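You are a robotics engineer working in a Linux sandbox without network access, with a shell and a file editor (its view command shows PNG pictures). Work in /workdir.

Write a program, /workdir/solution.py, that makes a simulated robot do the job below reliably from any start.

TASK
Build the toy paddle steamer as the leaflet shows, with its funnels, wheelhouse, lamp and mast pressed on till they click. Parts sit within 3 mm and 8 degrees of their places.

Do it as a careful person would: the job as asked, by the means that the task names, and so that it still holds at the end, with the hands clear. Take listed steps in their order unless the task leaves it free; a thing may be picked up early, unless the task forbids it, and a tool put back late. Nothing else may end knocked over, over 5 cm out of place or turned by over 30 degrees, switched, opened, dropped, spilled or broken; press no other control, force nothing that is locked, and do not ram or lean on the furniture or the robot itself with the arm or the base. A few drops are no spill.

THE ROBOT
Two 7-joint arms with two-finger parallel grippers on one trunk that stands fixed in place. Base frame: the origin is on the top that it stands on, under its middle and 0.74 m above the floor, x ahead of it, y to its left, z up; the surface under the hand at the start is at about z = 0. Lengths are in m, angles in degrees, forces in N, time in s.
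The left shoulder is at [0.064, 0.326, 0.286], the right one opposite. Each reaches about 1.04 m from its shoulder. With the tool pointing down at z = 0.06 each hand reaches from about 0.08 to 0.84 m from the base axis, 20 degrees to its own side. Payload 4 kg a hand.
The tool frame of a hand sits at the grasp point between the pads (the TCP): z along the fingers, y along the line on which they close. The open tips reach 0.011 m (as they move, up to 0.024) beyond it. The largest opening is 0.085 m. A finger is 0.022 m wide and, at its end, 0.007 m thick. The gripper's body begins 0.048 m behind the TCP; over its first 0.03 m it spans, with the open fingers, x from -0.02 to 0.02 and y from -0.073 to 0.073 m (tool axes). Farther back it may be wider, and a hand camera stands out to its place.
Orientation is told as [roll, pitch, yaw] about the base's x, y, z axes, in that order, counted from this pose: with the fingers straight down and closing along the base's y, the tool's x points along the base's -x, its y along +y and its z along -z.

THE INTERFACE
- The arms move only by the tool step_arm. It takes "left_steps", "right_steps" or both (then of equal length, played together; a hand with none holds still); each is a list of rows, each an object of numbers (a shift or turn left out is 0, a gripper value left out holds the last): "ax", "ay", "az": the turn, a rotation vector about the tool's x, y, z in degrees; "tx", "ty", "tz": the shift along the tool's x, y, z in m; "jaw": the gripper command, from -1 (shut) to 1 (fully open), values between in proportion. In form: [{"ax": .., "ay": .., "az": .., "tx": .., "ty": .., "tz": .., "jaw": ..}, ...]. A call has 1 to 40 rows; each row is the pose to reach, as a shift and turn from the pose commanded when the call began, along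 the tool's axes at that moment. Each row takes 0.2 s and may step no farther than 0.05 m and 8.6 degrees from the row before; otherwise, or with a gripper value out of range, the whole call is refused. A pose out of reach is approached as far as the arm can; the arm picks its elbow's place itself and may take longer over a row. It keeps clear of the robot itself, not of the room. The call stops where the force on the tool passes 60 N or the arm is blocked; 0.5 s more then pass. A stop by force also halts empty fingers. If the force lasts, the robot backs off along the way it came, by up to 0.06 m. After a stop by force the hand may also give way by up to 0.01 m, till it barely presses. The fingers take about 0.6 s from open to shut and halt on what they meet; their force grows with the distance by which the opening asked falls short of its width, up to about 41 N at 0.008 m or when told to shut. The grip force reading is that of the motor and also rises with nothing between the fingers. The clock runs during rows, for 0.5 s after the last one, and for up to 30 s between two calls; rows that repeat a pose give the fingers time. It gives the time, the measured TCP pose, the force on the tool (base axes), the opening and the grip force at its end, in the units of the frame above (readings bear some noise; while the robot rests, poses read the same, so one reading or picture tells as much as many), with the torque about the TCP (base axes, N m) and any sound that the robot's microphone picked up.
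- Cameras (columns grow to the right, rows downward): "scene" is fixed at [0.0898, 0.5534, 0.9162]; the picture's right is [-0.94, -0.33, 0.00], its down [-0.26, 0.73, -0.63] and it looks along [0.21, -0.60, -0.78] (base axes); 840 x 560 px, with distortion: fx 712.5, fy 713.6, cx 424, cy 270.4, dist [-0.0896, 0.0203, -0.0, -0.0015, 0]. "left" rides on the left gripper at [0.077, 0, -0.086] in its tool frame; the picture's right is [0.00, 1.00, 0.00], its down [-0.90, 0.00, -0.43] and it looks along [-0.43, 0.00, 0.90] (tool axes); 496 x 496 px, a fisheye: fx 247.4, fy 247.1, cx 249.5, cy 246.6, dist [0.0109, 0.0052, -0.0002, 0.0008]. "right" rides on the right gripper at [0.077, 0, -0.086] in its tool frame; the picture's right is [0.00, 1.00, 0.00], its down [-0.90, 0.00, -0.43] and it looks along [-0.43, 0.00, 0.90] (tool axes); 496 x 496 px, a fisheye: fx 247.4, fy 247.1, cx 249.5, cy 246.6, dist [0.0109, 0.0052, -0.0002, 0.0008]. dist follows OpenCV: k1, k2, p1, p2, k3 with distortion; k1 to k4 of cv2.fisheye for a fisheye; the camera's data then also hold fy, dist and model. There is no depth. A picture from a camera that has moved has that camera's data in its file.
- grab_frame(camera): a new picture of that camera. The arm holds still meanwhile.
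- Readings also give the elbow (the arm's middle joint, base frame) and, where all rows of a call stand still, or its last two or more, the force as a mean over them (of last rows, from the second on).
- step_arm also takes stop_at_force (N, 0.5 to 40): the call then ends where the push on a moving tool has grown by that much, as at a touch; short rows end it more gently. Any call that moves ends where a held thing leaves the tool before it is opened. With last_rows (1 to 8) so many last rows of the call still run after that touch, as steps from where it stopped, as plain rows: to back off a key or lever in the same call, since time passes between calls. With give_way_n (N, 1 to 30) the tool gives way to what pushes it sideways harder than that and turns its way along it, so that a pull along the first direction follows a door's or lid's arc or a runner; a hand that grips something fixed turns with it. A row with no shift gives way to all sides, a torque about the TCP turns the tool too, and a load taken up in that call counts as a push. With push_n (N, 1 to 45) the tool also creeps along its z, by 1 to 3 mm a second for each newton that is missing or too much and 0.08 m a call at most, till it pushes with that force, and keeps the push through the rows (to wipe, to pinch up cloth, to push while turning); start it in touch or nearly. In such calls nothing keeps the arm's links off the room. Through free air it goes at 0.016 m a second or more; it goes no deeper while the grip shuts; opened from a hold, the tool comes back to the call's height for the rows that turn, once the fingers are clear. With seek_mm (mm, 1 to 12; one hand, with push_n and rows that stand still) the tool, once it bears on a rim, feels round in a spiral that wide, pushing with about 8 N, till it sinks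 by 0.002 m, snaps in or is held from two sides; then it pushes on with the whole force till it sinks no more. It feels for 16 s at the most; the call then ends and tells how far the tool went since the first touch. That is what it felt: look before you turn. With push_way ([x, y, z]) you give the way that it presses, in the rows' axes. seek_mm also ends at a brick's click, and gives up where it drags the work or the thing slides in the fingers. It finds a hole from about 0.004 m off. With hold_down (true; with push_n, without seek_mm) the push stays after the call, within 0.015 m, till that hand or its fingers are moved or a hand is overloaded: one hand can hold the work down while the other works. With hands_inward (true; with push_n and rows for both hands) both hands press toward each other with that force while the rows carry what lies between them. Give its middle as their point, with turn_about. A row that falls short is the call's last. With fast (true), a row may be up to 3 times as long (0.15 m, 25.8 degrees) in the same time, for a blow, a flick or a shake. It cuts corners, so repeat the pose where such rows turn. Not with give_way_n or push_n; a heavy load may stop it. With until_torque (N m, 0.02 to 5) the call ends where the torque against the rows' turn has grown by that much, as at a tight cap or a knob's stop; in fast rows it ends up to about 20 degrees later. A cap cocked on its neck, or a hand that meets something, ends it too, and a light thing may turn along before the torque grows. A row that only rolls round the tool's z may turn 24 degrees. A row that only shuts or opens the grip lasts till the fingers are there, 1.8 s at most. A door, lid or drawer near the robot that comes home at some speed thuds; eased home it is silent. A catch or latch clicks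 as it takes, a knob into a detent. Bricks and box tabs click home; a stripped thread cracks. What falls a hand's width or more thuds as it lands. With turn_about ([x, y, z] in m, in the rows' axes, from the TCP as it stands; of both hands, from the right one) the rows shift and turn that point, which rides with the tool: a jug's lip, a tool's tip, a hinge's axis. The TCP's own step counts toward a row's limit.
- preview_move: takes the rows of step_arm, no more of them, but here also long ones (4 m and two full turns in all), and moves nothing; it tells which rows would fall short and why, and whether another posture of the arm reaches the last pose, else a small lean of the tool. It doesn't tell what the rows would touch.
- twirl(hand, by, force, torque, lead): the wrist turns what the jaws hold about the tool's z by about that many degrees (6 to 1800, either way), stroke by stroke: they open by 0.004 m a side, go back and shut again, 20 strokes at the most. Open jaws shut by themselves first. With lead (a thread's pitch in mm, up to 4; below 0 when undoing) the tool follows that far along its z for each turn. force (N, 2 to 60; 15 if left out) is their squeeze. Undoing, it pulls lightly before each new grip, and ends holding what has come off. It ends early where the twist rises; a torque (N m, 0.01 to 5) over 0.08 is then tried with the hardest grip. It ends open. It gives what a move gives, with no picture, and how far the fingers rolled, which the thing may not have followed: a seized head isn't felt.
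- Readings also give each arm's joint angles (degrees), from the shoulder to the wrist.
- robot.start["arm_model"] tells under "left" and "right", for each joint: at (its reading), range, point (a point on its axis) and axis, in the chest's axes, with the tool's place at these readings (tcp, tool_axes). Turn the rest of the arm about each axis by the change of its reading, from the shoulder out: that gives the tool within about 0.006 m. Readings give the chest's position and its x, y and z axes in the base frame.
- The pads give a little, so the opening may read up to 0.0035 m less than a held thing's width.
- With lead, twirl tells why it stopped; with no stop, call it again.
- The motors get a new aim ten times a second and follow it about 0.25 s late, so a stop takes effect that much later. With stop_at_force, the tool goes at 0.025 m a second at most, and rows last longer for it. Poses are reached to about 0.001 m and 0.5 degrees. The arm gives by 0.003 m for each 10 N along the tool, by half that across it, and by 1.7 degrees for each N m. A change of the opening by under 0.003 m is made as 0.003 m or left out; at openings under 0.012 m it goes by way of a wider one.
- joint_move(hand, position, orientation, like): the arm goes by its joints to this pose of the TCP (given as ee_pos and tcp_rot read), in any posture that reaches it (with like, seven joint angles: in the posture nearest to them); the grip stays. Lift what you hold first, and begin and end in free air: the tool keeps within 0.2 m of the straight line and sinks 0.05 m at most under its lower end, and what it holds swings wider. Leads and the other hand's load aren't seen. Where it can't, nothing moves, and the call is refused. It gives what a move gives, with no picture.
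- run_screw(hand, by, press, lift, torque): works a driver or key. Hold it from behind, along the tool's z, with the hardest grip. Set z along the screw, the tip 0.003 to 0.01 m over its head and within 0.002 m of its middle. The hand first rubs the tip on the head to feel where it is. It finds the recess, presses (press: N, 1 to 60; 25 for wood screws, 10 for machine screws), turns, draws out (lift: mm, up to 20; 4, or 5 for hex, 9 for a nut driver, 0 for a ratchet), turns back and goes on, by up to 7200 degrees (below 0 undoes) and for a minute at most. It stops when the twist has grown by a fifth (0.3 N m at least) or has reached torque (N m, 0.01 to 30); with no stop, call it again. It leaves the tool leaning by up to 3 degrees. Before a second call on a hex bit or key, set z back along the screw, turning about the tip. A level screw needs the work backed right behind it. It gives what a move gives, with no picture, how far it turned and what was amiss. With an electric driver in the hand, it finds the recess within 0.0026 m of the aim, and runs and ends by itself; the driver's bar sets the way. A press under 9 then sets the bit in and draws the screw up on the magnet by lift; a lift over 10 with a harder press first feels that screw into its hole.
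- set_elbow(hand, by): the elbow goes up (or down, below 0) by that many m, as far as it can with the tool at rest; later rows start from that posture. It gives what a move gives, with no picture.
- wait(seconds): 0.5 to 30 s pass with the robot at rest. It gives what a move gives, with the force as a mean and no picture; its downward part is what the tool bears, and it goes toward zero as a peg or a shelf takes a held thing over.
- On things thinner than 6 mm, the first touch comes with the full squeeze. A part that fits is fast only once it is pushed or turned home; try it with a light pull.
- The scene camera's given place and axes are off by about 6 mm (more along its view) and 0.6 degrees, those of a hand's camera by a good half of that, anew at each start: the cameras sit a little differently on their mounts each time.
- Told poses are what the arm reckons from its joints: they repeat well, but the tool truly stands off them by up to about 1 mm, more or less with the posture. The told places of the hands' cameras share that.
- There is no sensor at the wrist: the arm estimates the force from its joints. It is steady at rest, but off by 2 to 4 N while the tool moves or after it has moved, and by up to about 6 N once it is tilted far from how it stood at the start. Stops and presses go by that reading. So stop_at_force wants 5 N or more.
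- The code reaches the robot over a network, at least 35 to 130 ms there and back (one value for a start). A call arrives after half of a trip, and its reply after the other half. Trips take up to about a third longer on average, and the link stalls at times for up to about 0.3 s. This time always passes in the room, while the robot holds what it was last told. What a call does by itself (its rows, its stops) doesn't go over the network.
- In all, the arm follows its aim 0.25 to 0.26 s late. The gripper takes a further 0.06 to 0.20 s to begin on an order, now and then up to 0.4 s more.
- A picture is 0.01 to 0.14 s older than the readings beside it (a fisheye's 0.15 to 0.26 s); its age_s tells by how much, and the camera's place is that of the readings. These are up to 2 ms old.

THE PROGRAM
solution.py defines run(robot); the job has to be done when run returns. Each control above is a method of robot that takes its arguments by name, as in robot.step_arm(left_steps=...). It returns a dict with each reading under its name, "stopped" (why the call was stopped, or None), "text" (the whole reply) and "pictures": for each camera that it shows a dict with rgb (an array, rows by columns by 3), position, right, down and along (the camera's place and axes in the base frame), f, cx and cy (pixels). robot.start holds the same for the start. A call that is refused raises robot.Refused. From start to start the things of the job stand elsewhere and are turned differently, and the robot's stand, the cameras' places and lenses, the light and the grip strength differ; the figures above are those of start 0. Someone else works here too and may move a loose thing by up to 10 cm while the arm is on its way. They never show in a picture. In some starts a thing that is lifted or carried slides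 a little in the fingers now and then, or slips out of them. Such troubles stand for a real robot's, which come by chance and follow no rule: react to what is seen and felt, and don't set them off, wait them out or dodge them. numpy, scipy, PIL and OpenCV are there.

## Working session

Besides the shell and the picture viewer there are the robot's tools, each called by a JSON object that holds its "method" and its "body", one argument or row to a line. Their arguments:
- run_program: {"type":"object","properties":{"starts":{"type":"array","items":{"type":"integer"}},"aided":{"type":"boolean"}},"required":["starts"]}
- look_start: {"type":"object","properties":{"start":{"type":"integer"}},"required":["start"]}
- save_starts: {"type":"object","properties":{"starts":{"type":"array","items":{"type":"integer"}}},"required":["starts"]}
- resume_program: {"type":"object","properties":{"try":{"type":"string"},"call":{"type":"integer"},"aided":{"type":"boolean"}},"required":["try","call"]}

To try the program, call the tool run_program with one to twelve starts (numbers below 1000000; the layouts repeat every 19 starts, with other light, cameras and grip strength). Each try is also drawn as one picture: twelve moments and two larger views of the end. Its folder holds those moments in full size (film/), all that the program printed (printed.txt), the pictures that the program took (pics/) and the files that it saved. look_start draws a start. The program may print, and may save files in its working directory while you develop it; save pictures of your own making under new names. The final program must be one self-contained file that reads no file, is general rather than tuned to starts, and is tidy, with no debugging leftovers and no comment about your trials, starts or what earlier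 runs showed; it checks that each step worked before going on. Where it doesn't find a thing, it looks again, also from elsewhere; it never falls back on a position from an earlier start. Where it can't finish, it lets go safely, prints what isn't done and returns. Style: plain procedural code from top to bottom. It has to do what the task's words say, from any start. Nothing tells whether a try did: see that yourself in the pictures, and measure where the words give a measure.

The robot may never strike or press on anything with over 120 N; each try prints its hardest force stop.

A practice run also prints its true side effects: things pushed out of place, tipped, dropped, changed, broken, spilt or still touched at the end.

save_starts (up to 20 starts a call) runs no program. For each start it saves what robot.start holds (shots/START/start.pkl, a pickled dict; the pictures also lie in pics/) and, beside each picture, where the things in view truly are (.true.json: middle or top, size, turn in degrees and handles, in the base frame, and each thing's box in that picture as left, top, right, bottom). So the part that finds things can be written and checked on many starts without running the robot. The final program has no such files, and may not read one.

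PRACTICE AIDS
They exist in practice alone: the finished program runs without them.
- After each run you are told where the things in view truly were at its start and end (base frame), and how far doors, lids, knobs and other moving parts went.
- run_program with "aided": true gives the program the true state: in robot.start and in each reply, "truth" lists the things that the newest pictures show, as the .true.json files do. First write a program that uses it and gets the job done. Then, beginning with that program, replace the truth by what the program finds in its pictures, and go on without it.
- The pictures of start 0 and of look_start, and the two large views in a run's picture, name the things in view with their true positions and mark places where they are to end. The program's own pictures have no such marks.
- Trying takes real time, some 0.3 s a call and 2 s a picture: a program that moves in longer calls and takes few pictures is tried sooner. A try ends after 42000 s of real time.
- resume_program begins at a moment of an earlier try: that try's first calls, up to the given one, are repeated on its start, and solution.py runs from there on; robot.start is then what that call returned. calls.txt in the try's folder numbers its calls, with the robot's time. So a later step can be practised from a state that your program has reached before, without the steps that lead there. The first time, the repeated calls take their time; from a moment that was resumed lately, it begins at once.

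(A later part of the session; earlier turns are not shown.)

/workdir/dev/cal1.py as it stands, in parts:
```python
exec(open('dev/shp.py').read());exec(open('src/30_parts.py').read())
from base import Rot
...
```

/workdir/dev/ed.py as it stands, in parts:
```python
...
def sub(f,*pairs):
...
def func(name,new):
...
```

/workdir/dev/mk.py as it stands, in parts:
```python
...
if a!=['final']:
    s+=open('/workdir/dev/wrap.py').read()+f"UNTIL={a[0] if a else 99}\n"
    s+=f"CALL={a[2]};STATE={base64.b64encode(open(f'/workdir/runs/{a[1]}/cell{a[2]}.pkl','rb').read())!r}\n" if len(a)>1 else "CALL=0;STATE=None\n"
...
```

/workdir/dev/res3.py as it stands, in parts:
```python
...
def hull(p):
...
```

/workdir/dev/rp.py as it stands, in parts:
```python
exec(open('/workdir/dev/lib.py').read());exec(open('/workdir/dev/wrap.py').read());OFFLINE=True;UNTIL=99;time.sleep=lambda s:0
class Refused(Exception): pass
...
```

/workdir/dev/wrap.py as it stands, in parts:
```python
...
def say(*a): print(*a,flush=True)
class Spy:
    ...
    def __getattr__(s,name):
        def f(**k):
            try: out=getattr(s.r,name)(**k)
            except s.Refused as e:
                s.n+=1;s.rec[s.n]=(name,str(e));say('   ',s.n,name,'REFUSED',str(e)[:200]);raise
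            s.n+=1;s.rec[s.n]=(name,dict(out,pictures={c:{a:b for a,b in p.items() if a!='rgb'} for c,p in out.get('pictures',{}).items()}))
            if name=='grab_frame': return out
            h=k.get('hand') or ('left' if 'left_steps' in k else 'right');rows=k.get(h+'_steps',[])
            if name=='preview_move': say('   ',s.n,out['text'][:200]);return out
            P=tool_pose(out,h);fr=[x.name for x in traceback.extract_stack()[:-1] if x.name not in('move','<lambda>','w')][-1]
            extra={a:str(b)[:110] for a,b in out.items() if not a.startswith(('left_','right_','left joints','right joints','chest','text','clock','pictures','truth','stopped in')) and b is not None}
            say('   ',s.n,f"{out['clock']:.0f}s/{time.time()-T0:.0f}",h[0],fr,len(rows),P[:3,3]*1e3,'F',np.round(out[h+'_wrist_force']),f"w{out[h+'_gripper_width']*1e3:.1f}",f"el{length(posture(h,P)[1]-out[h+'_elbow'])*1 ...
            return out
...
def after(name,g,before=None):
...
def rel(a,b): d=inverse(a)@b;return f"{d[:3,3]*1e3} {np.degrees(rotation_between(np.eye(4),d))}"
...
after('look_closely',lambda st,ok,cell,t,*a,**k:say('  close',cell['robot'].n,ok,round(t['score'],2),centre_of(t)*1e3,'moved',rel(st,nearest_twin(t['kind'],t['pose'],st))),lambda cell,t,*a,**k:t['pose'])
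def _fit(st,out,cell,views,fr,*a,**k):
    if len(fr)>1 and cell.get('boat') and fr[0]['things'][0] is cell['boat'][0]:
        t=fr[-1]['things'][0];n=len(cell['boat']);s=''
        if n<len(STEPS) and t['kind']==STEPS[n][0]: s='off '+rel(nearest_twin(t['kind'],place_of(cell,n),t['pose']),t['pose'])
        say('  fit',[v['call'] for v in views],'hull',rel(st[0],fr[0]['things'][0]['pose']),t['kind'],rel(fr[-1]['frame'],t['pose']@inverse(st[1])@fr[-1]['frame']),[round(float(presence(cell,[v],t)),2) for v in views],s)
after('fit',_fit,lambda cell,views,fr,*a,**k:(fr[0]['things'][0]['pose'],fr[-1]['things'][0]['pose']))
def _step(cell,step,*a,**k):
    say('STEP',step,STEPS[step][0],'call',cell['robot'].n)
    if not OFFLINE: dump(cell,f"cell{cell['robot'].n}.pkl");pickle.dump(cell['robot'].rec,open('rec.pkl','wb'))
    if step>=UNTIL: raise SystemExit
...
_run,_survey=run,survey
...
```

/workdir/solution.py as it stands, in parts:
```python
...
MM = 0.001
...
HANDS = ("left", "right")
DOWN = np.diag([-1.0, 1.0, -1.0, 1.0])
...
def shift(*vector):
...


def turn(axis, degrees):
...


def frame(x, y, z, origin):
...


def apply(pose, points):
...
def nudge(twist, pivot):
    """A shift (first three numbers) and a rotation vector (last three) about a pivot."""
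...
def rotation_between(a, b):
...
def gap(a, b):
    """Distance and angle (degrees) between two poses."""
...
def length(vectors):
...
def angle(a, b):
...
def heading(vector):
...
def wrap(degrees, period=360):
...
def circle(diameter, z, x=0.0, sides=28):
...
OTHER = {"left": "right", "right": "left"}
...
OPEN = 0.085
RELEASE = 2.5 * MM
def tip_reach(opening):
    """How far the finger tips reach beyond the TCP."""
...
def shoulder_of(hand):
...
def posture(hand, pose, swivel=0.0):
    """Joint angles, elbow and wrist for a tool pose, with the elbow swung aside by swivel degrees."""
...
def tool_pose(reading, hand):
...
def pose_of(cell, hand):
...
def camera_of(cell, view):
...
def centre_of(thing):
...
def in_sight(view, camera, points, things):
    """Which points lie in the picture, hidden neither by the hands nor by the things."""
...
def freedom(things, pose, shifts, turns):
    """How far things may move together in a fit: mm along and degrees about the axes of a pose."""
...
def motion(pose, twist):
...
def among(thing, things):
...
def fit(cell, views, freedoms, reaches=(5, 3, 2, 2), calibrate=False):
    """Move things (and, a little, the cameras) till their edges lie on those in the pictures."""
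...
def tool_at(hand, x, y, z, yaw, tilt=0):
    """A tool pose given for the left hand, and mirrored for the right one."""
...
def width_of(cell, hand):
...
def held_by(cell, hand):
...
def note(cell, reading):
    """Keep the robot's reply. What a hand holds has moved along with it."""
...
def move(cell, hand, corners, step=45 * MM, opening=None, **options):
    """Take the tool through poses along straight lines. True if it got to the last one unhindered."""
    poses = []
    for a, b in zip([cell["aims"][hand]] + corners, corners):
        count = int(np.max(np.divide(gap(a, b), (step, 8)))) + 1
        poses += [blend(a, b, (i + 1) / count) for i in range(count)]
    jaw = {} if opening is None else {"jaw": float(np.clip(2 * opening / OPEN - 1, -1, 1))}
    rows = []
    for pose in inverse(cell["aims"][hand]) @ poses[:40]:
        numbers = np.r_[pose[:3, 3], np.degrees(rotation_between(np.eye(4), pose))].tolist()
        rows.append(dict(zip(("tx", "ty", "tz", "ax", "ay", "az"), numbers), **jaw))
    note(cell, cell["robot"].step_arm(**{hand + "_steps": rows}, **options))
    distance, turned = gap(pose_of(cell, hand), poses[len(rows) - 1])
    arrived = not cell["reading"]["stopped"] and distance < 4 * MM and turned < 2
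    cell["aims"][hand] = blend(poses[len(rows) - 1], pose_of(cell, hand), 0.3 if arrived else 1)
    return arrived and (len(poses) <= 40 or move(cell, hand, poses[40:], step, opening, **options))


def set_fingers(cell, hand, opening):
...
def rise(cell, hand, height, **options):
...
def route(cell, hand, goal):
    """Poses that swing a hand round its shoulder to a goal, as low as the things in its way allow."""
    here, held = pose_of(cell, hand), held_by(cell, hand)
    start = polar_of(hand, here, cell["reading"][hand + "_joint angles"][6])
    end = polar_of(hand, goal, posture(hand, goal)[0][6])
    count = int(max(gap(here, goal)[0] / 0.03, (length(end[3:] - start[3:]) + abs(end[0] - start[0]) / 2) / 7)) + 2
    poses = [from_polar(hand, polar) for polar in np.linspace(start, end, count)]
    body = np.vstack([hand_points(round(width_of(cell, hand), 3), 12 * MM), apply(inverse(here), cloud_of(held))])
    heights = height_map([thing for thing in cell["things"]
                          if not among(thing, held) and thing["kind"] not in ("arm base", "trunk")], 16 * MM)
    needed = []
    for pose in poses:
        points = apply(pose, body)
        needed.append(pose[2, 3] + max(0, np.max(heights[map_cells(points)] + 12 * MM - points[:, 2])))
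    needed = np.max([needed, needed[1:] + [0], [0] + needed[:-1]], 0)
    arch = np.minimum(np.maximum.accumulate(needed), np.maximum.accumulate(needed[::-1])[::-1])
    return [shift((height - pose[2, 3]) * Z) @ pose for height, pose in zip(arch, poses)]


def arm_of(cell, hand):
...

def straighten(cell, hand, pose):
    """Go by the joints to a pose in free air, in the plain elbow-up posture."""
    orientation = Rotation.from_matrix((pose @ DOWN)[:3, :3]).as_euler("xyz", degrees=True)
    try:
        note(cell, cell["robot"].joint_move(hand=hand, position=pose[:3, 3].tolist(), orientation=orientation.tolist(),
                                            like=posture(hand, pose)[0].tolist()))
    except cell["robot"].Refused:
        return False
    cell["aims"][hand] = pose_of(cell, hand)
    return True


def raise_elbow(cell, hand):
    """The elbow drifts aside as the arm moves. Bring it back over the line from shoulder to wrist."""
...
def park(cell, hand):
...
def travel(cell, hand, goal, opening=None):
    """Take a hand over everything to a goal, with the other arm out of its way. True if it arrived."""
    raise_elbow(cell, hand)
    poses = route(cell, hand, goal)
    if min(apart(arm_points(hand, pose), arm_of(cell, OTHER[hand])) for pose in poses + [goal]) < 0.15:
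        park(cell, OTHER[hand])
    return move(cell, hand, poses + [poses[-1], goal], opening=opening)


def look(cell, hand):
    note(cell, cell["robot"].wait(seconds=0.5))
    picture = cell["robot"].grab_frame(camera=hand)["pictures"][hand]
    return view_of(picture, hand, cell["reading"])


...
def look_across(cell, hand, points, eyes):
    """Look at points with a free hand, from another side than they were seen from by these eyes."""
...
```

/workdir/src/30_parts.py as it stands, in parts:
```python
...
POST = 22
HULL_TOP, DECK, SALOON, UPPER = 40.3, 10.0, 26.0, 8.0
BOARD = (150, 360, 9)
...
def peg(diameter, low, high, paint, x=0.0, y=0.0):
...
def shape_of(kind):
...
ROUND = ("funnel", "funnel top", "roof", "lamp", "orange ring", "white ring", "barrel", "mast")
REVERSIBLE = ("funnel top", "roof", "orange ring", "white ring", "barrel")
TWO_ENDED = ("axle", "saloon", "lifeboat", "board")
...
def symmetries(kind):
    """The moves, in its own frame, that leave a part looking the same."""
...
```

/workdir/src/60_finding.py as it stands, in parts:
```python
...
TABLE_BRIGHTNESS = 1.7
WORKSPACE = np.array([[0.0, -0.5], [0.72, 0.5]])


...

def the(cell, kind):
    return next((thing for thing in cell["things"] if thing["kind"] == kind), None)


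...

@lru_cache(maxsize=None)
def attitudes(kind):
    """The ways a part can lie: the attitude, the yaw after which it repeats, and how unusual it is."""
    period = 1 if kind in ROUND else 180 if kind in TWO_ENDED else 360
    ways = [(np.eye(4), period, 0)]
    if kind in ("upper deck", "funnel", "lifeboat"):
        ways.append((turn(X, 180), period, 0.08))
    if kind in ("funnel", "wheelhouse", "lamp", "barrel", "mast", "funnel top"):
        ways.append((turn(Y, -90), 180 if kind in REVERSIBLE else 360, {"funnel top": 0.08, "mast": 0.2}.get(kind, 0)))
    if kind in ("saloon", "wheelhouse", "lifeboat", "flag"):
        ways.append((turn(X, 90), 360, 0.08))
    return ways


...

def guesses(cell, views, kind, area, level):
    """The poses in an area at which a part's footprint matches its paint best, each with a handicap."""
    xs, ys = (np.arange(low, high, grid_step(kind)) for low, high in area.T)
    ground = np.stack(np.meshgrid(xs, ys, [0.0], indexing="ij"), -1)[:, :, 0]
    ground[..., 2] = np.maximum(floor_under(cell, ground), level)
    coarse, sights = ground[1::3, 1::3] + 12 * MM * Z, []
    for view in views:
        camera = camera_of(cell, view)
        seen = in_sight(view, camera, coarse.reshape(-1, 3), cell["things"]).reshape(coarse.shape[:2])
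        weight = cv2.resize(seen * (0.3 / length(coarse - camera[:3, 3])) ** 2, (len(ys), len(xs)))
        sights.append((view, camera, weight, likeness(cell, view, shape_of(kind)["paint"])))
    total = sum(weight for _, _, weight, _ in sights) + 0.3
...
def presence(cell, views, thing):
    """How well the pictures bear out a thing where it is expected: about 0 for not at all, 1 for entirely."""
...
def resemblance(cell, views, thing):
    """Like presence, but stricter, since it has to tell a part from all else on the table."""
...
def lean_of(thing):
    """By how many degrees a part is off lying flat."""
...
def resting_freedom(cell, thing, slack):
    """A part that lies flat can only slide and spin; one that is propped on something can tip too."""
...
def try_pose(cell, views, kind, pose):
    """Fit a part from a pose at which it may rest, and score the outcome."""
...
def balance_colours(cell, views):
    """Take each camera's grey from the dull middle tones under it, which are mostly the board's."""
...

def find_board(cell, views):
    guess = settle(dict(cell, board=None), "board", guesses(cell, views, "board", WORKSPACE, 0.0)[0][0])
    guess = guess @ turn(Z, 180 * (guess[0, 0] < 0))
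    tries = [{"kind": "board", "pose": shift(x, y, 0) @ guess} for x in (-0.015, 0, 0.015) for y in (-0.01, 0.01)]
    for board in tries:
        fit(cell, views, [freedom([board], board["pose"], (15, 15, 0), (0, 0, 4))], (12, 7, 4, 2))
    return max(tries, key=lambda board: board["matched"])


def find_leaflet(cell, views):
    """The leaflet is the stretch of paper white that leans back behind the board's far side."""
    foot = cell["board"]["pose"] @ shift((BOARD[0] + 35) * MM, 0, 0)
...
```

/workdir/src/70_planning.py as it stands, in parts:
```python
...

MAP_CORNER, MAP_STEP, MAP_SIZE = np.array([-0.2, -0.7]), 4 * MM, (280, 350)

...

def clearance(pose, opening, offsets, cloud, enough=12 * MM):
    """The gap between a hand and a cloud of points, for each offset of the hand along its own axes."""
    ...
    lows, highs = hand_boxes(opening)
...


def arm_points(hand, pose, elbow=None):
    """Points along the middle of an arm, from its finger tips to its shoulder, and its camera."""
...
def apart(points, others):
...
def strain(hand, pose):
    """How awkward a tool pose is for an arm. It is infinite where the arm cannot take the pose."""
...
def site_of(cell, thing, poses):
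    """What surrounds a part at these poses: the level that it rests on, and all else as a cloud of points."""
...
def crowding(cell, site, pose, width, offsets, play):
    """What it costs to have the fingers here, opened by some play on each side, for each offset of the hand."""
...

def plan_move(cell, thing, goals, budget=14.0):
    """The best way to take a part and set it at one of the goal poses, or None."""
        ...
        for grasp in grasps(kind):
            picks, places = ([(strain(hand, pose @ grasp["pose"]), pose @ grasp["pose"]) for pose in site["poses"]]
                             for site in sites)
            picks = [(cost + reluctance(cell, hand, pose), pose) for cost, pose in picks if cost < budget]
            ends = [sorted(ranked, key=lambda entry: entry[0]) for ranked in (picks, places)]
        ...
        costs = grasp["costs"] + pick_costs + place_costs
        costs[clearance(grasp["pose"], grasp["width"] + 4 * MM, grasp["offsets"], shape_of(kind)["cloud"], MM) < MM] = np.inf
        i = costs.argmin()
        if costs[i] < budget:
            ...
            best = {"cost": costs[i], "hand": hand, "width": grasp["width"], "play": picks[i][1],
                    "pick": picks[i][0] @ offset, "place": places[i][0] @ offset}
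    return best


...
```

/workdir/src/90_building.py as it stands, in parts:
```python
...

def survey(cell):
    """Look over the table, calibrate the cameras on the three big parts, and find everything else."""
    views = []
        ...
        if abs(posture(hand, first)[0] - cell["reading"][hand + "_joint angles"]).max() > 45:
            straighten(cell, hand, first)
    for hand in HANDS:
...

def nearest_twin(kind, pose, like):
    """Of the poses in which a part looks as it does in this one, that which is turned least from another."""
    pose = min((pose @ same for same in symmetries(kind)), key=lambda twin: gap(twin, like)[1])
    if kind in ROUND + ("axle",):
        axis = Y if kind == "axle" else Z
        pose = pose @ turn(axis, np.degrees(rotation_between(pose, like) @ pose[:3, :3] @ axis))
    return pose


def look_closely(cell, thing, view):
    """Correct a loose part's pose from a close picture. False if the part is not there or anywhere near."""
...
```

View /workdir/pics/a.png

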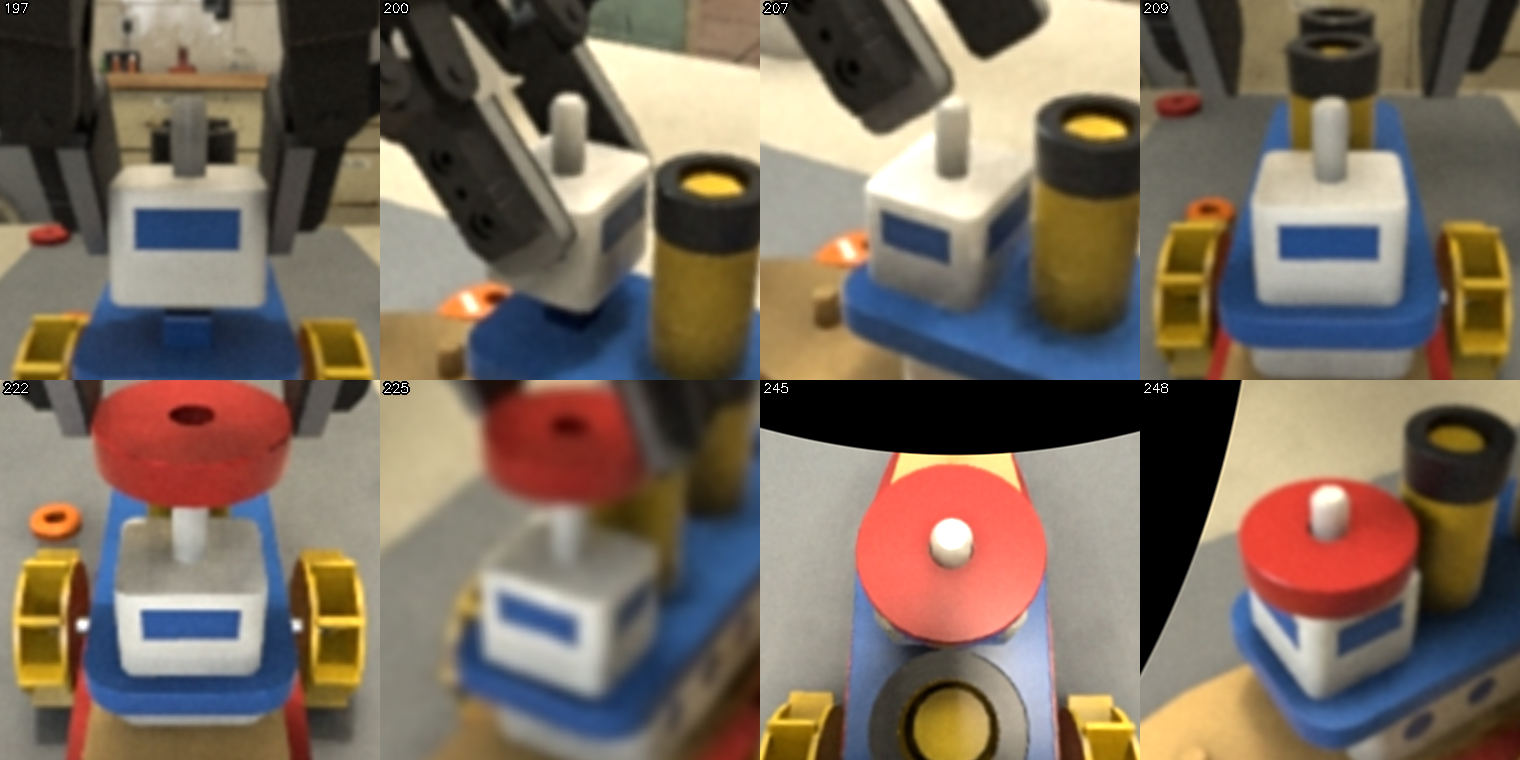

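```bash
cd /workdir && cp -r src /workdir/data/src_v1 && python - <<'E'
exec(open('dev/ed.py').read())
# ---- maps move ahead of finding
s=open('src/70_planning.py').read()
a=s.index('MAP_CORNER');b=s.index('def clearance')
open('src/70_planning.py','w').write(s[:a]+s[b:])
open('src/58_maps.py','w').write('''# ---------------------------------------------------------------- the table as a map

MAP_CORNER, MAP_STEP, MAP_SIZE = np.array([-0.2, -0.7]), 2 * MM, (560, 700)
WORKSPACE = np.array([[0.0, -0.5], [0.72, 0.5]])


def cloud_of(things):
    clouds = [np.zeros((0, 3))]
    for thing in things:
        shape = shape_of(thing["kind"])
        clouds.append(apply(thing["pose"], shape["cloud"]))
        if "halo" in thing:
            clouds.append(apply(thing["pose"], shape["skin"] + 2 * thing["halo"] * shape["normals"]))
    return np.vstack(clouds)


def map_cells(points):
    cells = ((points[..., :2] - MAP_CORNER) / MAP_STEP).astype(int).clip(0, np.subtract(MAP_SIZE, 1))
    return cells[..., 0], cells[..., 1]


def height_map(things, margin):
    """How high anything rises within a margin of each spot."""
    heights, cloud = np.zeros(MAP_SIZE, np.float32), cloud_of(things)
    np.maximum.at(heights, map_cells(cloud), cloud[:, 2])
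    heights = cv2.morphologyEx(heights, cv2.MORPH_CLOSE, np.ones((5, 5)))
    return cv2.dilate(heights, cv2.getStructuringElement(cv2.MORPH_ELLIPSE, (2 * round(margin / MAP_STEP) + 1,) * 2))


def floor_under(cell, points, margin=0.0):
    """The height of the board or the table under each point, or that of the cell's relief if it has one."""
    if not cell["board"]:
        return np.zeros(points.shape[:-1])
    inside = abs(apply(inverse(cell["board"]["pose"]), points)[..., :2]) < np.multiply(BOARD[:2], MM) + margin
    heights = BOARD[2] * MM * (inside[..., 0] & inside[..., 1])
    return np.maximum(heights, cell["relief"][map_cells(points)]) if "relief" in cell else heights


def rest(cell, kind, pose):
    """A part let straight down, or lifted, till it just touches what is under it."""
    points = apply(pose, shape_of(kind)["cloud"])
    return shift(np.max(floor_under(cell, points) - points[:, 2]) * Z) @ pose


def settle(cell, kind, pose):
    """Where a part comes to rest from a pose, tipping over an edge if it has to."""
    shape = shape_of(kind)
    body = np.vstack([shape["corners"], shape["skin"][::1 + len(shape["skin"]) // 400]])
    centre = apply(pose, shape["skin"].mean(0))
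    tips = np.radians([size * turn(Z, a)[:3, 0] for size in (12, 5, 1.5) for a in range(0, 360, 30)] + [0 * Z])
    turns = Rotation.from_rotvec(-tips).as_matrix()
    for _ in range(12):
        points = (apply(pose, body) - centre) @ turns + centre
        lifts = (floor_under(cell, points) - points[..., 2]).max(1)
        best = np.argmin(lifts + 0.5 * MM * length(tips))
        pose, centre = nudge(np.r_[lifts[best] * Z, tips[best]], centre) @ pose, centre + lifts[best] * Z
        if not tips[best].any():
            break
    return pose


''')
s=open('src/60_finding.py').read()
a=s.index('def the(');b=s.index('@lru_cache(maxsize=None)\ndef attitudes')
open('src/60_finding.py','w').write(s[:a]+s[b:])
sub('60','WORKSPACE = np.array([[0.0, -0.5], [0.72, 0.5]])\n','',
'def guesses(cell, views, kind, area, level):','def guesses(cell, views, kind, area):',
'np.maximum(floor_under(cell, ground), level)','floor_under(cell, ground)')
func('attitudes','''
def attitudes(kind):
    """The ways a part can lie: the attitude, the yaw after which it repeats, and how unusual it is."""
    period = 1 if kind in ROUND else 180 if kind in TWO_ENDED else 360
    overturned = {"main deck": 0.15, "upper deck": 0.08, "funnel": 0.08, "lifeboat": 0.08}
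    on_back = {"funnel": 0, "wheelhouse": 0, "lamp": 0, "barrel": 0, "funnel top": 0.08, "lifeboat": 0.08, "mast": 0.15}
    on_side = {"saloon": 0.08, "wheelhouse": 0.08, "flag": 0.08}
    ways = ((np.eye(4), period, {kind: 0}), (turn(X, 180), period, overturned), (turn(X, 90), 360, on_side),
            (turn(Y, -90), 180 if kind in REVERSIBLE else 360, on_back))
    return [(attitude, repeat, handicaps[kind]) for attitude, repeat, handicaps in ways if kind in handicaps]
''')
func('search','''
def search(cell, views, kind, area=WORKSPACE):
    """The likeliest place of a part that is not among the known things, with its score."""
    cell = dict(cell, things=[{"halo": MM, **thing} for thing in cell["things"]])
    found = [{"kind": kind, "score": 0}]

    def attempt(pose, guess, handicap):
        thing = try_pose(cell, views, kind, pose)
        thing["score"] -= handicap + 0.003 * lean_of(thing)
        found.append(dict(thing, guess=guess, handicap=handicap))
        found.sort(key=lambda thing: -thing["score"])

    for guess, handicap in guesses(cell, views, kind, area):
        attempt(settle(cell, kind, guess), guess, handicap)
    for thing, k in product([thing for thing in found[:4] if thing["score"] > 0.6 * found[0]["score"]], range(6)):
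        twist = np.r_[3.5 * MM * turn(Z, 60 * k)[:3, 0], 0.2 * (k % 3 - 1) * Z]
        pose = nudge(twist, apply(thing["guess"], shape_of(kind)["middle"])) @ thing["guess"]
        attempt(settle(cell, kind, pose), thing["guess"], thing["handicap"])
    for _ in range(2):
        leaders = []
        for thing in found:
            if 0.9 > found[0]["score"] < 2 * thing["score"] and len(leaders) < 4 and all(
                    gap(nearest_twin(kind, thing["pose"], other["pose"]), other["pose"])[1] > 30 for other in leaders):
                leaders.append(thing)
        for thing, k in product(leaders, range(12)):
            twist = np.r_[3 * MM * turn(Z, 150 * k)[:3, 0], 0.2 * turn(Z, 30 * k)[:3, 0]]
            attempt(rest(cell, kind, nudge(twist, centre_of(thing)) @ thing["pose"]), thing["guess"], thing["handicap"])
    return found[0]
''')
func('find_board','''
def find_board(cell, views):
    bare = dict(cell, board=None)
    guess = rest(bare, "board", guesses(bare, views, "board", WORKSPACE)[0][0])
    guess = guess @ turn(Z, 180 * (guess[0, 0] < 0))
    tries = [{"kind": "board", "pose": shift(x, y, 0) @ guess @ turn(Z, yaw)}
             for x, y, yaw in product((-0.015, 0, 0.015), (-0.02, 0, 0.02), (-1, 1))]
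    for board in tries:
        fit(bare, views, [freedom([board], board["pose"], (15, 15, 0), (0, 0, 4))], (10, 7, 4, 2, 2))
    return max(tries, key=lambda board: board["matched"])
''')
open('src/30_parts.py','a').write('''def nearest_twin(kind, pose, like):
    """Of the poses in which a part looks as it does in this one, that which is turned least from another."""
    pose = min((pose @ same for same in symmetries(kind)), key=lambda twin: gap(twin, like)[1])
    if kind in ROUND + ("axle",):
        axis = Y if kind == "axle" else Z
        pose = pose @ turn(axis, np.degrees(rotation_between(pose, like) @ pose[:3, :3] @ axis))
    return pose


''')
sub('70','def plan_move(cell, thing, goals, budget=14.0):','def plan_move(cell, thing, goals, budget):',
'''        costs[clearance(grasp["pose"], grasp["width"] + 4 * MM, grasp["offsets"], shape_of(kind)["cloud"], MM) < MM] = np.inf
''','''        own_gaps = clearance(grasp["pose"], grasp["width"] + 4 * MM, grasp["offsets"], shape_of(kind)["cloud"], MM)
        costs[own_gaps < MM] = np.inf
''')
open('src/70_planning.py','a').write('''def free_spot(cell, thing):
    """A place on the board with room round it for a part and a hand."""
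    grid = np.array(list(product(range(-BOARD[0], BOARD[0], 10), range(-BOARD[1], BOARD[1], 10), [BOARD[2]]))) * MM
    spots, radius = apply(cell["board"]["pose"], grid), shape_of(thing["kind"])["radius"]
    empty = height_map([other for other in cell["things"] if other is not thing], 0) == 0
    room = cv2.distanceTransform(empty.astype(np.uint8), cv2.DIST_L2, 5)[map_cells(spots)] * MAP_STEP
    room = np.minimum(room, (np.multiply(BOARD[:2], MM) - abs(grid[:, :2])).min(1))
    merit = np.minimum(room, radius + 70 * MM) - 0.05 * length(spots - centre_of(thing)) - 0.2 * abs(spots[:, 0] - 0.36)
    return spots[merit.argmax()]


def handy_lies(cell, thing):
    """Poses at a free spot from which a part is easy to fit: upright ones, and ones with its top to the far arm."""
    kind, spot = thing["kind"], free_spot(cell, thing)
    bearing = heading(shoulder_of("right" if spot[1] > 0 else "left") - spot)
    upright = [turn(Z, yaw) for yaw in range(0, attitudes(kind)[0][1], 30)]
    lying = [turn(Z, bearing + aside - heading(attitude[:3, 2])) @ attitude
             for attitude, _, _ in attitudes(kind) if abs(attitude[2, 2]) < 0.5 for aside in (-15, 0, 15)]
    heights = height_map([other for other in cell["things"] if other is not thing], 6 * MM)
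    groups = [[rest(cell, kind, shift(spot) @ attitude @ shift(-shape_of(kind)["middle"])) for attitude in group]
              for group in (upright, lying)]
    groups = [[pose @ same for pose in group if not heights[map_cells(apply(pose, shape_of(kind)["cloud"]))].any()
               for same in symmetries(kind)] for group in groups]
    return [group for group in groups if group]


def best_release(cell, thing, goals):
    """The tool pose that sets a held part at one of the goal poses most easily, and its cost."""
    hand, site = thing["hand"], site_of(cell, thing, goals)
    poses = [goal @ inverse(thing["pose"]) @ pose_of(cell, hand) for goal in goals]
    costs = [strain(hand, pose) + 6 * failed_at(cell, hand, pose)
             + min(crowding(cell, site, pose, thing["width"], np.zeros((1, 3)), RELEASE)[0],
                   15 + crowding(cell, site, shift(3 * MM * Z) @ pose, thing["width"], np.zeros((1, 3)), 0)[0])
             for pose in poses]
    return poses[np.argmin(costs)], min(costs)


''')
func('reluctance','''
def failed_at(cell, hand, pose):
    """About how often a hand has failed at a pose like this one."""
    failures = [gap(pose, failed) for which, failed in cell["failures"] if which == hand]
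    return sum(max(0, 1 - degrees / 50) for metres, degrees in failures if metres < 0.04)


def reluctance(cell, hand, pose):
    """Rather stay with the way that a hand is already poised than change it."""
    distance, turned = gap(pose_of(cell, hand), pose)
    return 0.5 if distance > 0.12 else min(turned / 60, 0.5)
''')
sub('70','''            picks, places = ([(strain(hand, pose @ grasp["pose"]), pose @ grasp["pose"]) for pose in site["poses"]]
                             for site in sites)
''','''            picks, places = ([(strain(hand, pose) + 2 * failed_at(cell, hand, pose), pose)
                              for pose in site["poses"] @ grasp["pose"]] for site in sites)
''','''"pick": picks[i][0] @ offset, "place": places[i][0] @ offset}''','''"pick": picks[i][0] @ offset, "place": places[i][0] @ offset}''')
# ---- moving
sub('80','''    note(cell, cell["robot"].step_arm(**{hand + "_steps": rows}, **options))
''','''    try:
        note(cell, cell["robot"].step_arm(**{hand + "_steps": rows}, **options))
    except cell["robot"].Refused:
        return False
''','''    needed = []
    for pose in poses:
        points = apply(pose, body)
        needed.append(pose[2, 3] + max(0, np.max(heights[map_cells(points)] + 12 * MM - points[:, 2])))
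''','''    needed, leeway = [], 12 * MM + sum(0.08 * shape_of(thing["kind"])["radius"] for thing in held)
    for pose in poses:
        points = apply(pose, body)
        needed.append(pose[2, 3] + max(0, np.max(heights[map_cells(points)].clip(30 * MM) + leeway - points[:, 2])))
''','''    if min(apart(arm_points(hand, pose), arm_of(cell, OTHER[hand])) for pose in poses + [goal]) < 0.15:
''','''    room = max([0.15] + [0.11 + shape_of(thing["kind"])["radius"] for thing in held_by(cell, hand)])
    if min(apart(arm_points(hand, pose), arm_of(cell, OTHER[hand])) for pose in poses + [goal]) < room:
''')
func('straighten','''
def straighten(cell, hand, pose):
    """Go by the joints to a pose in free air, if the arm is far from the plain elbow-up posture for it."""
    joints = posture(hand, pose)[0]
    if abs(joints - cell["reading"][hand + "_joint angles"]).max() > 45:
        orientation = Rotation.from_matrix((pose @ DOWN)[:3, :3]).as_euler("xyz", degrees=True)
        try:
            note(cell, cell["robot"].joint_move(hand=hand, position=pose[:3, 3].tolist(),
                                                orientation=orientation.tolist(), like=joints.tolist()))
        except cell["robot"].Refused:
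            return
        cell["aims"][hand] = pose_of(cell, hand)
''')
sub('80','''def look(cell, hand):''','''def start_afresh(cell, hand, pose):
    """After a move to a pose has fallen short: remember that, clear the way and untwist the arm."""
    cell["failures"].append((hand, pose))
    park(cell, OTHER[hand])
    if not held_by(cell, hand) and park(cell, hand):
        straighten(cell, hand, pose_of(cell, hand))


def look(cell, hand):''')
import os;os.remove('src/90_building.py')
open('src/85_tracking.py','w').write('''# ---------------------------------------------------------------- the boat

# The leaflet's steps: the part, the step whose part carries it (0 is the hull), its place on that part (x and z),
# how far it goes down over its peg (all in mm), and whether it clicks.
STACK = HULL_TOP + DECK + SALOON + UPPER
STEPS = (("hull", None, 0, 0, 0, False),
         ("axle", 0, 0, 32.3, 10, False),
         ("main deck", 0, 0, HULL_TOP, 60, False),
         ("saloon", 0, 0, HULL_TOP + DECK, 50, False),
         ("upper deck", 0, 0, STACK - UPPER, 24, False),
         ("funnel", 0, -POST, STACK, 16, True),
         ("funnel", 0, POST, STACK, 16, True),
         ("funnel top", 5, 0, 36, 9, False),
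         ("funnel top", 6, 0, 36, 9, False),
         ("wheelhouse", 4, 56, UPPER, 7, True),
         ("roof", 9, 0, 26, 18, False),
         ("lifeboat", 4, -56, UPPER, 9, False),
         ("lamp", 9, 0, 35, 9, True),
         ("orange ring", 2, -92, DECK, 22, False),
         ("white ring", 2, -92, DECK + 9, 13, False),
         ("barrel", 2, 98, DECK, 10, False),
         ("mast", 2, 131, DECK, 12, True),
         ("flag", 16, 0, 58, 24, False))


def place_of(cell, step):
    _, carrier, x, z, _, _ = STEPS[step]
    pose = cell["boat"][carrier]["pose"] @ shift(x * MM, 0, z * MM)
    if STEPS[carrier][0] in ROUND:
        pose[:3, :3] = cell["boat"][0]["pose"][:3, :3]
    return pose


def goals_of(cell, step):
    return [place_of(cell, step) @ same for same in symmetries(STEPS[step][0])]


def in_place(cell, thing, step, proud=0.0):
    """Whether all of a part is close to its place, or at most so much higher."""
    place, corners = nearest_twin(thing["kind"], place_of(cell, step), thing["pose"]), shape_of(thing["kind"])["corners"]
    place = shift(np.clip(thing["pose"][2, 3] - place[2, 3], 0, proud) * Z) @ place
    return (length(apply(place, corners) - apply(thing["pose"], corners)).max() < 2.8 * MM
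            and gap(place, thing["pose"])[1] < 7)


def boat_freedoms(cell):
    """The whole boat may have slid on the board, and each part has a little play on its peg."""
    hull, *parts = (cell["boat"][step] for step in sorted(cell["boat"]))
    for step, thing in zip(sorted(cell["boat"])[1:], parts):
        thing["pose"] = frame(*thing["pose"][:3, :3].T, place_of(cell, step)[:3, 3])
    return [freedom([hull] + parts, hull["pose"], (3, 3, 0), (0, 0, 1.5))] + [
        freedom([thing], thing["pose"], (0.3, 0.3, 0), (0, 0, 0.7)) for thing in parts]


def add_to_boat(cell, thing, step):
    place = place_of(cell, step)
    skew = rotation_between(place, nearest_twin(thing["kind"], thing["pose"], place))[2]
    thing["pose"] = place @ turn(Z, np.degrees(skew))
    cell["boat"][step] = thing


# ---------------------------------------------------------------- keeping track of the parts

SURVEY = ((0.54, 0.34, 0.26, 30, 0), (0.36, 0.3, 0.22, 30, 0), (0.25, 0.22, 0.2, 0, -15))
OVER_BOARD = ((0.33, 0.05, 0.19, 0, 0), (0.32, 0.08, 0.19, 90, 10), (0.33, 0.05, 0.19, 180, 0))
EASIEST_FIRST = ("main deck", "saloon", "upper deck", "axle", "funnel", "lifeboat", "orange ring", "wheelhouse",
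                 "white ring", "roof", "lamp", "flag", "barrel", "funnel top", "mast")


def convincing(thing):
    return thing["score"] > (0.4 if thing["kind"] == "mast" else 0.55)


def loose_parts(cell, kinds=EASIEST_FIRST):
    return [thing for thing in cell["things"]
            if thing["kind"] in kinds and "hand" not in thing and not among(thing, cell["boat"].values())]


def without(cell, *things):
    return dict(cell, things=[other for other in cell["things"] if not among(other, things)])


def forget(cell, thing):
    cell.update(without(cell, thing))


def around(point, radius):
    return np.array([point[:2] - radius, point[:2] + radius])


def look_over_table(cell, aside):
    """Pictures of the whole table, taken from the survey's stops or some way aside from them."""
    views = []
    for hand, stop in product(HANDS, SURVEY + OVER_BOARD):
        travel(cell, hand, shift(aside) @ tool_at(hand, *stop), OPEN)
        views.append(look(cell, hand))
        cell["lenses"][hand] = views[-1], inverse(pose_of(cell, hand)) @ views[-1]["told"]
    return views


def find_missing(cell, views):
    """Search for each part whose place is not known: on the board and the table, then on top of the other things."""
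    for kind in EASIEST_FIRST:
        for _ in range(sum(row[0] == kind for row in STEPS) - sum(thing["kind"] == kind for thing in cell["things"])):
            found = [search(cell, views, kind)]
            if found[0]["score"] < 0.8:
                parts = [thing for thing in cell["things"] if "halo" not in thing]
                found.append(search(dict(cell, relief=height_map(parts, 0)), views, kind))
                found += [try_pose(cell, views, kind, place_of(cell, step)) for step, row in enumerate(STEPS)
                          if row[0] == kind and row[1] in cell["boat"] and step not in cell["boat"]]
            thing = max(found, key=lambda thing: thing["score"])
            if convincing(thing):
                cell["things"].append(thing)


def survey(cell, aside):
    """Look over the table, calibrate the cameras on the three big parts, and find the rest. False without a hull."""
    for hand in HANDS:
        straighten(cell, hand, tool_at(hand, *SURVEY[0]))
    views = look_over_table(cell, aside)
    central = views[3:6] + views[9:]
    balance_colours(cell, views[1:6] + views[7:])
    cell["board"] = find_board(cell, views)
    big = [search(cell, central, "hull")]
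    if not convincing(big[0]):
        return False
    cell["slack"] = 0.45
    fit(cell, views, [resting_freedom(cell, big[0], 5)], (16, 12, 8, 5, 3, 2), calibrate=True)
    cell["things"].append(big[0])
    cell["boat"][0] = big[0]
    for kind in EASIEST_FIRST[:2]:
        big += filter(convincing, [search(cell, central, kind)])
    fit(cell, views, [resting_freedom(cell, thing, 5) for thing in big], calibrate=True)
    cell["things"] += big[1:]
    cell["board"] = find_board(cell, views)
    for view in views:
        view["maps"].clear()
    cell["things"].append(find_leaflet(cell, views))
    find_missing(cell, views)
    return True


def survey_again(cell, aside):
    """Check on the boat and on every loose part, and search for those that are missing or have moved."""
    views = look_over_table(cell, aside)
    fit(cell, views, boat_freedoms(cell), (12, 8, 5, 3, 2))
    for thing in loose_parts(cell):
        found = try_pose(without(cell, thing), views, thing["kind"], thing["pose"])
        if found["score"] > 0.8:
            thing.update(found)
        else:
            forget(cell, thing)
    find_missing(cell, views)


def look_closely(cell, thing, view):
    """Correct a loose part's pose from a close picture. Forget the part if it is not there or anywhere near."""
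    kind, others, radius = thing["kind"], without(cell, thing), shape_of(thing["kind"])["radius"]
    views = [view] + thing["views"][:3]
    found = max(try_pose(others, views, kind, thing["pose"]),
                search(others, views, kind, around(centre_of(thing), radius + 20 * MM)), key=lambda thing: thing["score"])
    fit(others, [view], [freedom([found], shift(centre_of(found)), (3, 3, 0), (0, 0, 3))], (6, 3, 2))
    there, found["score"] = presence(others, [view], found) > 0.4, resemblance(others, [view], found)
    if not there or found["score"] < 0.85:
        moved = search(others, [view], kind, around(centre_of(thing), radius + 0.13))
        if convincing(moved) and moved["score"] > found["score"] + 0.15 * there:
            there, found = True, moved
    if there:
        thing.update(found)
    else:
        forget(cell, thing)
    return there


def check_neighbours(cell, thing, view):
    """Someone may have moved the parts that lay round this one."""
    for other in loose_parts(without(cell, thing)):
        points = apply(other["pose"], shape_of(other["kind"])["skin"][::10])
        if (length(centre_of(other) - centre_of(thing)) < 0.16
                and in_sight(view, camera_of(cell, view), points, without(cell, other)["things"]).mean() > 0.7):
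            found = try_pose(without(cell, other), [view], other["kind"], other["pose"])
            if presence(without(cell, other), [view], found) < 0.25:
                moved = search(without(cell, other), [view], other["kind"], around(centre_of(other), 0.16))
                if convincing(moved):
                    other.update(moved)


''')
open('src/90_building.py','w').write('''# ---------------------------------------------------------------- taking a part and setting it down

def holding(cell, thing):
    return "hand" in thing and abs(width_of(cell, thing["hand"]) - thing["width"]) < 6 * MM


def plan_step(cell, thing, step):
    """How to take a part: for its place on the boat if that can be done well, else to lay it handier first."""
    choices = [(goals_of(cell, step), 7.5, True)] + [(goals, 7.5, False) for goals in handy_lies(cell, thing)]
    for goals, budget, direct in choices + [(goals, 18, direct) for goals, _, direct in choices]:
        plan = None if thing.get("laid", 0) > 1 and not direct else plan_move(cell, thing, goals, budget)
        if plan:
            return dict(plan, direct=direct)
    return None


def hover_over(cell, thing, step):
    """Bring a hand over a part till a close picture bears the plan out. Gives that plan, or None."""
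    plan = plan_step(cell, thing, step)
    if not plan:
        hand = "left" if centre_of(thing)[1] > 0 else "right"
        park(cell, OTHER[hand])
        view = look_across(cell, hand, cloud_of([thing])[::20], [])
        plan = plan_step(cell, thing, step) if look_closely(cell, thing, view) else None
    for _ in range(5):
        if not plan:
            forget(cell, thing)
            break
        hand, pick = plan["hand"], plan["pick"]
        height = cloud_of([thing])[:, 2].max() - pick[2, 3] + 45 * MM
        if not travel(cell, hand, shift(height * Z) @ pick, plan["width"] + 2 * plan["play"]):
            start_afresh(cell, hand, pick)
            break
        view = look(cell, hand)
        if not look_closely(cell, thing, view):
            break
        check_neighbours(cell, thing, view)
        plan = plan_step(cell, thing, step)
        if plan and plan["hand"] == hand and np.all(np.less(gap(plan["pick"], pick), (10 * MM, 20))):
            return dict(plan, height=height)
    return None


def take(cell, thing, plan):
    """Go down to a part, grip it and lift it a little. True if it is in the hand."""
    hand, pick, opening = plan["hand"], plan["pick"], plan["width"] + 2 * plan["play"]
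    move(cell, hand, [shift((plan["height"] - 10 * MM) * Z) @ pick] * 2, opening=opening)
    move(cell, hand, [pick], 5 * MM, stop_at_force=8)
    if gap(pose_of(cell, hand), pick)[0] < 2.5 * MM:
        set_fingers(cell, hand, plan["width"] - 10 * MM)
        thing.update(hand=hand, width=plan["width"], pick=pick)
        if holding(cell, thing):
            rise(cell, hand, 25 * MM, step=10 * MM)
            return holding(cell, thing)
        del thing["hand"]
    cell["failures"].append((hand, pick))
    thing["views"] = []
    set_fingers(cell, hand, opening)
    rise(cell, hand, plan["height"])
    return False


def let_go(cell, thing):
    hand = thing.pop("hand")
    thing["views"] = []
    set_fingers(cell, hand, max(thing["width"], width_of(cell, hand)) + 2 * RELEASE)
    rise(cell, hand, 50 * MM, step=15 * MM)


def measure_in_hand(cell, thing, landmarks):
    """Find how a held part sits in the fingers, and where the boat is, from both hands. False if it does not show."""
    hand, skin = thing["hand"], shape_of(thing["kind"])["skin"]
    views = [look(cell, hand)]
    points = np.vstack([apply(thing["pose"], skin[::len(skin) // 40]), landmarks])
    views.append(look_across(cell, OTHER[hand], points, [views[0]["told"][:3, 3]]))
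    if not holding(cell, thing):
        return False
    pads, others, tries = pose_of(cell, hand) @ shift(0, 0, tip_reach(thing["width"]) - 5 * MM), without(cell, thing), []
    for x, z, tilt in product((0, -6, 6), (0, -6, 6), (0, -14, 14)):
        slid = dict(thing, pose=motion(pads, np.array([x * MM, 0, z * MM, 0, np.radians(tilt), 0])) @ thing["pose"])
        fit(others, views, [freedom([slid], pads, (3, 1, 3), (1, 5, 3))], (8, 5, 3, 2))
        slid["score"] = presence(others, views, slid)
        tries.append((slid["score"] - min(0.12, np.divide(gap(slid["pose"], thing["pose"]), (0.08, 200)).sum()), slid))
    thing.update(max(tries, key=lambda entry: entry[0])[1])
    fit(cell, views, boat_freedoms(cell), (8, 5, 3))
    fit(cell, views, boat_freedoms(cell) + [freedom([thing], pads, (2, 0.7, 2), (0.7, 3, 2))], (3, 2, 2))
    return thing["score"] > 0.25


def set_down(cell, thing):
    """Lay a held part on a free spot of the board, or else back where it was taken."""
    hand = thing["hand"]
    releases = [best_release(cell, thing, goals) for goals in handy_lies(cell, thing)]
    for pose in [pose for pose, cost in releases if cost < 14] + [thing["pick"]]:
        if holding(cell, thing) and travel(cell, hand, shift(20 * MM * Z) @ pose):
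            move(cell, hand, [shift(4 * MM * Z) @ pose, shift(MM * Z) @ pose, shift(-2 * MM * Z) @ pose], 3 * MM,
                 stop_at_force=6)
            break
    let_go(cell, thing)
    thing.update(pose=settle(cell, thing["kind"], thing["pose"]), laid=thing.get("laid", 0) + 1)


# ---------------------------------------------------------------- putting a part on the boat

def line_up(cell, thing, step):
    """Hold a part just over its peg, measure both in the same pictures, and give the tool pose that seats it."""
    hand, kind, depth = thing["hand"], thing["kind"], STEPS[step][4]
    above = shift(((depth + 7) * MM + 0.08 * shape_of(kind)["radius"]) * Z)
    seated = None
    for _ in range(5):
        if seated is None:
            seated, cost = best_release(cell, thing, goals_of(cell, step))
            if cost == np.inf or not holding(cell, thing):
                break
            if not travel(cell, hand, above @ seated):
                if holding(cell, thing):
                    start_afresh(cell, hand, seated)
                seated = None
                continue
        if not measure_in_hand(cell, thing, apply(place_of(cell, step), circle(20, depth, sides=12) * MM)):
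            break
        goal = nearest_twin(kind, place_of(cell, step), thing["pose"])
        seated, cost = best_release(cell, thing, [goal])
        if cost == np.inf:
            seated = None
        elif np.all(np.less(gap(above @ goal, thing["pose"]), (4 * MM, 3))):
            return seated
        else:
            move(cell, hand, [above @ seated])
    return None


def lower_onto_peg(cell, hand, seated, depth):
    """Let a held part down gently. Gives how far short of its seat it was stopped."""
    if move(cell, hand, [shift((depth + over) * MM * Z) @ seated for over in (5, -4)], 2 * MM, stop_at_force=7):
        move(cell, hand, [shift(over * MM * Z) @ seated for over in (3, 1, -1)], 4 * MM, stop_at_force=7)
    return pose_of(cell, hand)[2, 3] - seated[2, 3]


def press(cell, hand):
    """Push straight down, harder and harder, till there is a click."""
    for force in (30, 45):
        if not cell["clicked"]:
            move(cell, hand, [pose_of(cell, hand)] * 6, push_n=force, push_way=(-pose_of(cell, hand)[2, :3]).tolist())
    return cell["clicked"]


def press_with_fingertips(cell, thing):
    """Press a part that stands on its peg home with the shut fingers."""
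    top = apply(thing["pose"], shape_of(thing["kind"])["corners"][:, 2].max() * Z)
    site = site_of(cell, thing, [thing["pose"]])
    poses = [shift(top + tip_reach(0) * Z) @ turn(Z, yaw) @ DOWN for yaw in range(0, 360, 30)]
    hand, pose = min(product(HANDS, poses), key=lambda choice: strain(*choice) + 6 * failed_at(cell, *choice)
                     + min(9, crowding(cell, site, choice[1], 0, np.zeros((1, 3)), 0)[0]))
    if travel(cell, hand, shift(12 * MM * Z) @ pose, 0):
        cell["clicked"] = False
        move(cell, hand, [shift(-2 * MM * Z) @ pose], 2 * MM, stop_at_force=7)
        thing.update(clicked=press(cell, hand), pressed=thing.get("pressed", 0) + 1)
        rise(cell, hand, 30 * MM)
    else:
        start_afresh(cell, hand, pose)


def inspect(cell, thing, step, views):
    """Measure where a part sits that was let go over its peg. False if it does not show there."""
    place, others = nearest_twin(thing["kind"], place_of(cell, step), thing["pose"]), without(cell, thing)
    tries = [dict(thing, pose=pose, views=views) for pose in (place, thing["pose"])]
    for found, bonus in zip(tries, (0.05, 0)):
        fit(others, views, boat_freedoms(cell) + [freedom([found], found["pose"], 2, (1.5, 1.5, 5))])
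        found["score"] = presence(others, views, found) + bonus
    thing.update(max(tries, key=lambda found: found["score"]))
    return thing["score"] > 0.35


def fit_part(cell, thing, step):
    """Put a held part over its peg, press it if it clicks, let go and look. It stays in the hand if it won't go on."""
    hand, (_, _, _, _, depth, clicks) = thing["hand"], STEPS[step]
    for attempt, (x, y) in enumerate(((0, 0), (0, 0), (0.9, 0.5), (-0.9, 0.5), (0, -1))):
        seated = line_up(cell, thing, step)
        if seated is None:
            return
        cell["clicked"] = False
        short = lower_onto_peg(cell, hand, shift(x * MM, y * MM, 0) @ seated, depth) / MM
        if not holding(cell, thing):
            return
        if short < (min(depth - 3, 5) if clicks else 2.5) or (attempt > 1 and short < depth - 4):
            thing["clicked"] = clicks and press(cell, hand)
            let_go(cell, thing)
            if not inspect(cell, thing, step, [look(cell, either) for either in HANDS]) and not thing["clicked"]:
                forget(cell, thing)
            return
        rise(cell, hand, (depth + 6 - short) * MM, step=6 * MM)


def do_step(cell, step):
    """Get a step's part into its place, whatever happens to it on the way. True if it is there."""
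    kind, _, _, _, depth, clicks = STEPS[step]
    cell["failures"], surveys = [], 0
    for _ in range(14):
        thing = min(loose_parts(cell, [kind]), key=lambda thing: gap(thing["pose"], place_of(cell, step))[0],
                    default=None)
        if not thing:
            surveys += 1
            if surveys > 4:
                break
            survey_again(cell, 0.03 * turn(Z, 100 * surveys)[:3, 0] + 0.01 * Z)
        elif thing.get("clicked") or (in_place(cell, thing, step) and (not clicks or thing.get("pressed"))):
            add_to_boat(cell, thing, step)
            return True
        elif clicks and in_place(cell, thing, step, (depth - 3) * MM):
            press_with_fingertips(cell, thing)
        else:
            plan = hover_over(cell, thing, step)
            if plan and take(cell, thing, plan) and plan["direct"]:
                fit_part(cell, thing, step)
            if holding(cell, thing):
                set_down(cell, thing)
            elif "hand" in thing:
                let_go(cell, thing)
                forget(cell, thing)
    return False


def new_cell(robot):
    fixtures = [{"kind": "arm base", "pose": shift(shoulder_of(hand) * [1, 1, 0]), "halo": 8 * MM} for hand in HANDS]
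    return {"robot": robot, "reading": robot.start, "board": None, "boat": {}, "failures": [], "clicked": False,
            "things": fixtures + [{"kind": "trunk", "pose": np.eye(4), "halo": 8 * MM}],
            "aims": {hand: tool_pose(robot.start, hand) for hand in HANDS},
            "greys": {}, "lenses": {}, "mounts": {hand: np.eye(4) for hand in HANDS}, "slack": 4}


def run(robot):
    cell = new_cell(robot)
    if survey(cell, 0 * Z) or survey(cell, 0.03 * (Z - X)):
        for step in range(len(cell["boat"]), len(STEPS)):
            if not do_step(cell, step):
                break
    for hand in HANDS:
        park(cell, hand)
    missing = [kind for step, (kind, *_) in enumerate(STEPS) if step not in cell["boat"]]
    print("Not fitted: " + ", ".join(missing) if missing else "The steamer is built.")
''')
# ---- dev
s=open('dev/wrap.py').read()
a=s.index("def _fit(");b=s.index("def _step(")
s=s[:a]+'''def _off(cell,t):
    n=cell.get('step',0)
    return 'off '+rel(nearest_twin(t['kind'],place_of(cell,n),t['pose']),t['pose']) if n and t['kind']==STEPS[n][0] else ''
after('measure_in_hand',lambda st,ok,cell,t,*a,**k:say('  held',ok,round(t['score'],2),'hull',rel(st[0],cell['boat'][0]['pose']),'slid',rel(st[2],t['pose']@inverse(st[1])@st[2]),_off(cell,t)),lambda cell,t,*a,**k:(cell['boat'][0]['pose'],t['pose'],pose_of(cell,t['hand'])@shift(0,0,.018)))
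after('inspect',lambda st,ok,cell,t,step,*a,**k:say('  seen',t['kind'],ok,in_place(cell,t,step),round(t['score'],2),'hull',rel(st,cell['boat'][0]['pose']),_off(dict(cell,step=step),t)),lambda cell,*a,**k:cell['boat'][0]['pose'])
after('lower_onto_peg',lambda st,out,*a,**k:say(f'  short {out*1e3:.1f}'))
for _n in ('forget','set_down','press_with_fingertips'): after(_n,lambda *a,**k:None,lambda cell,t,*a,_n=_n,**k:say('  !'+_n,t['kind']))
for _n in ('survey_again','start_afresh'): after(_n,lambda *a,**k:None,lambda *a,_n=_n,**k:say('  !'+_n))
after('find_missing',lambda st,out,cell,*a,**k:say('  found',f'{time.process_time()-st[1]:.0f}s','; '.join(f"{t['kind']} {t['score']:.2f} {np.round(centre_of(t)*1e3).astype(int)} {angle(t['pose'][:3,2],Z):.0f}" for t in cell['things'] if not among(t,st[0]))),lambda cell,*a,**k:(list(cell['things']),time.process_time()))
'''+s[b:]
s=s.replace("    say('STEP',step","    cell['step']=step;say('STEP',step").replace("def survey(cell):\n    if not STATE: return _survey(cell)","def survey(cell,*a):\n    if not STATE: return _survey(cell,*a)")
s=s.replace("if name=='grab_frame': return out","if name=='grab_frame' or (name=='wait' and not out.get('heard')): return out")
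open('dev/wrap.py','w').write(s)
open('dev/lib.py','a').write('''def the(cell,kind): return next((t for t in cell['things'] if t['kind']==kind),None)
''')
E
python dev/mk.py 99 013_start0 347 && cat >> solution.py <<'E'
PATCH="""
[t for t in cell['things'] if t['kind']=='mast'][0]['pose']=shift(.456,-.281,.009)
cell['boat']=dict(enumerate(cell['boat']))
"""
E
```

```text
(no output)
```

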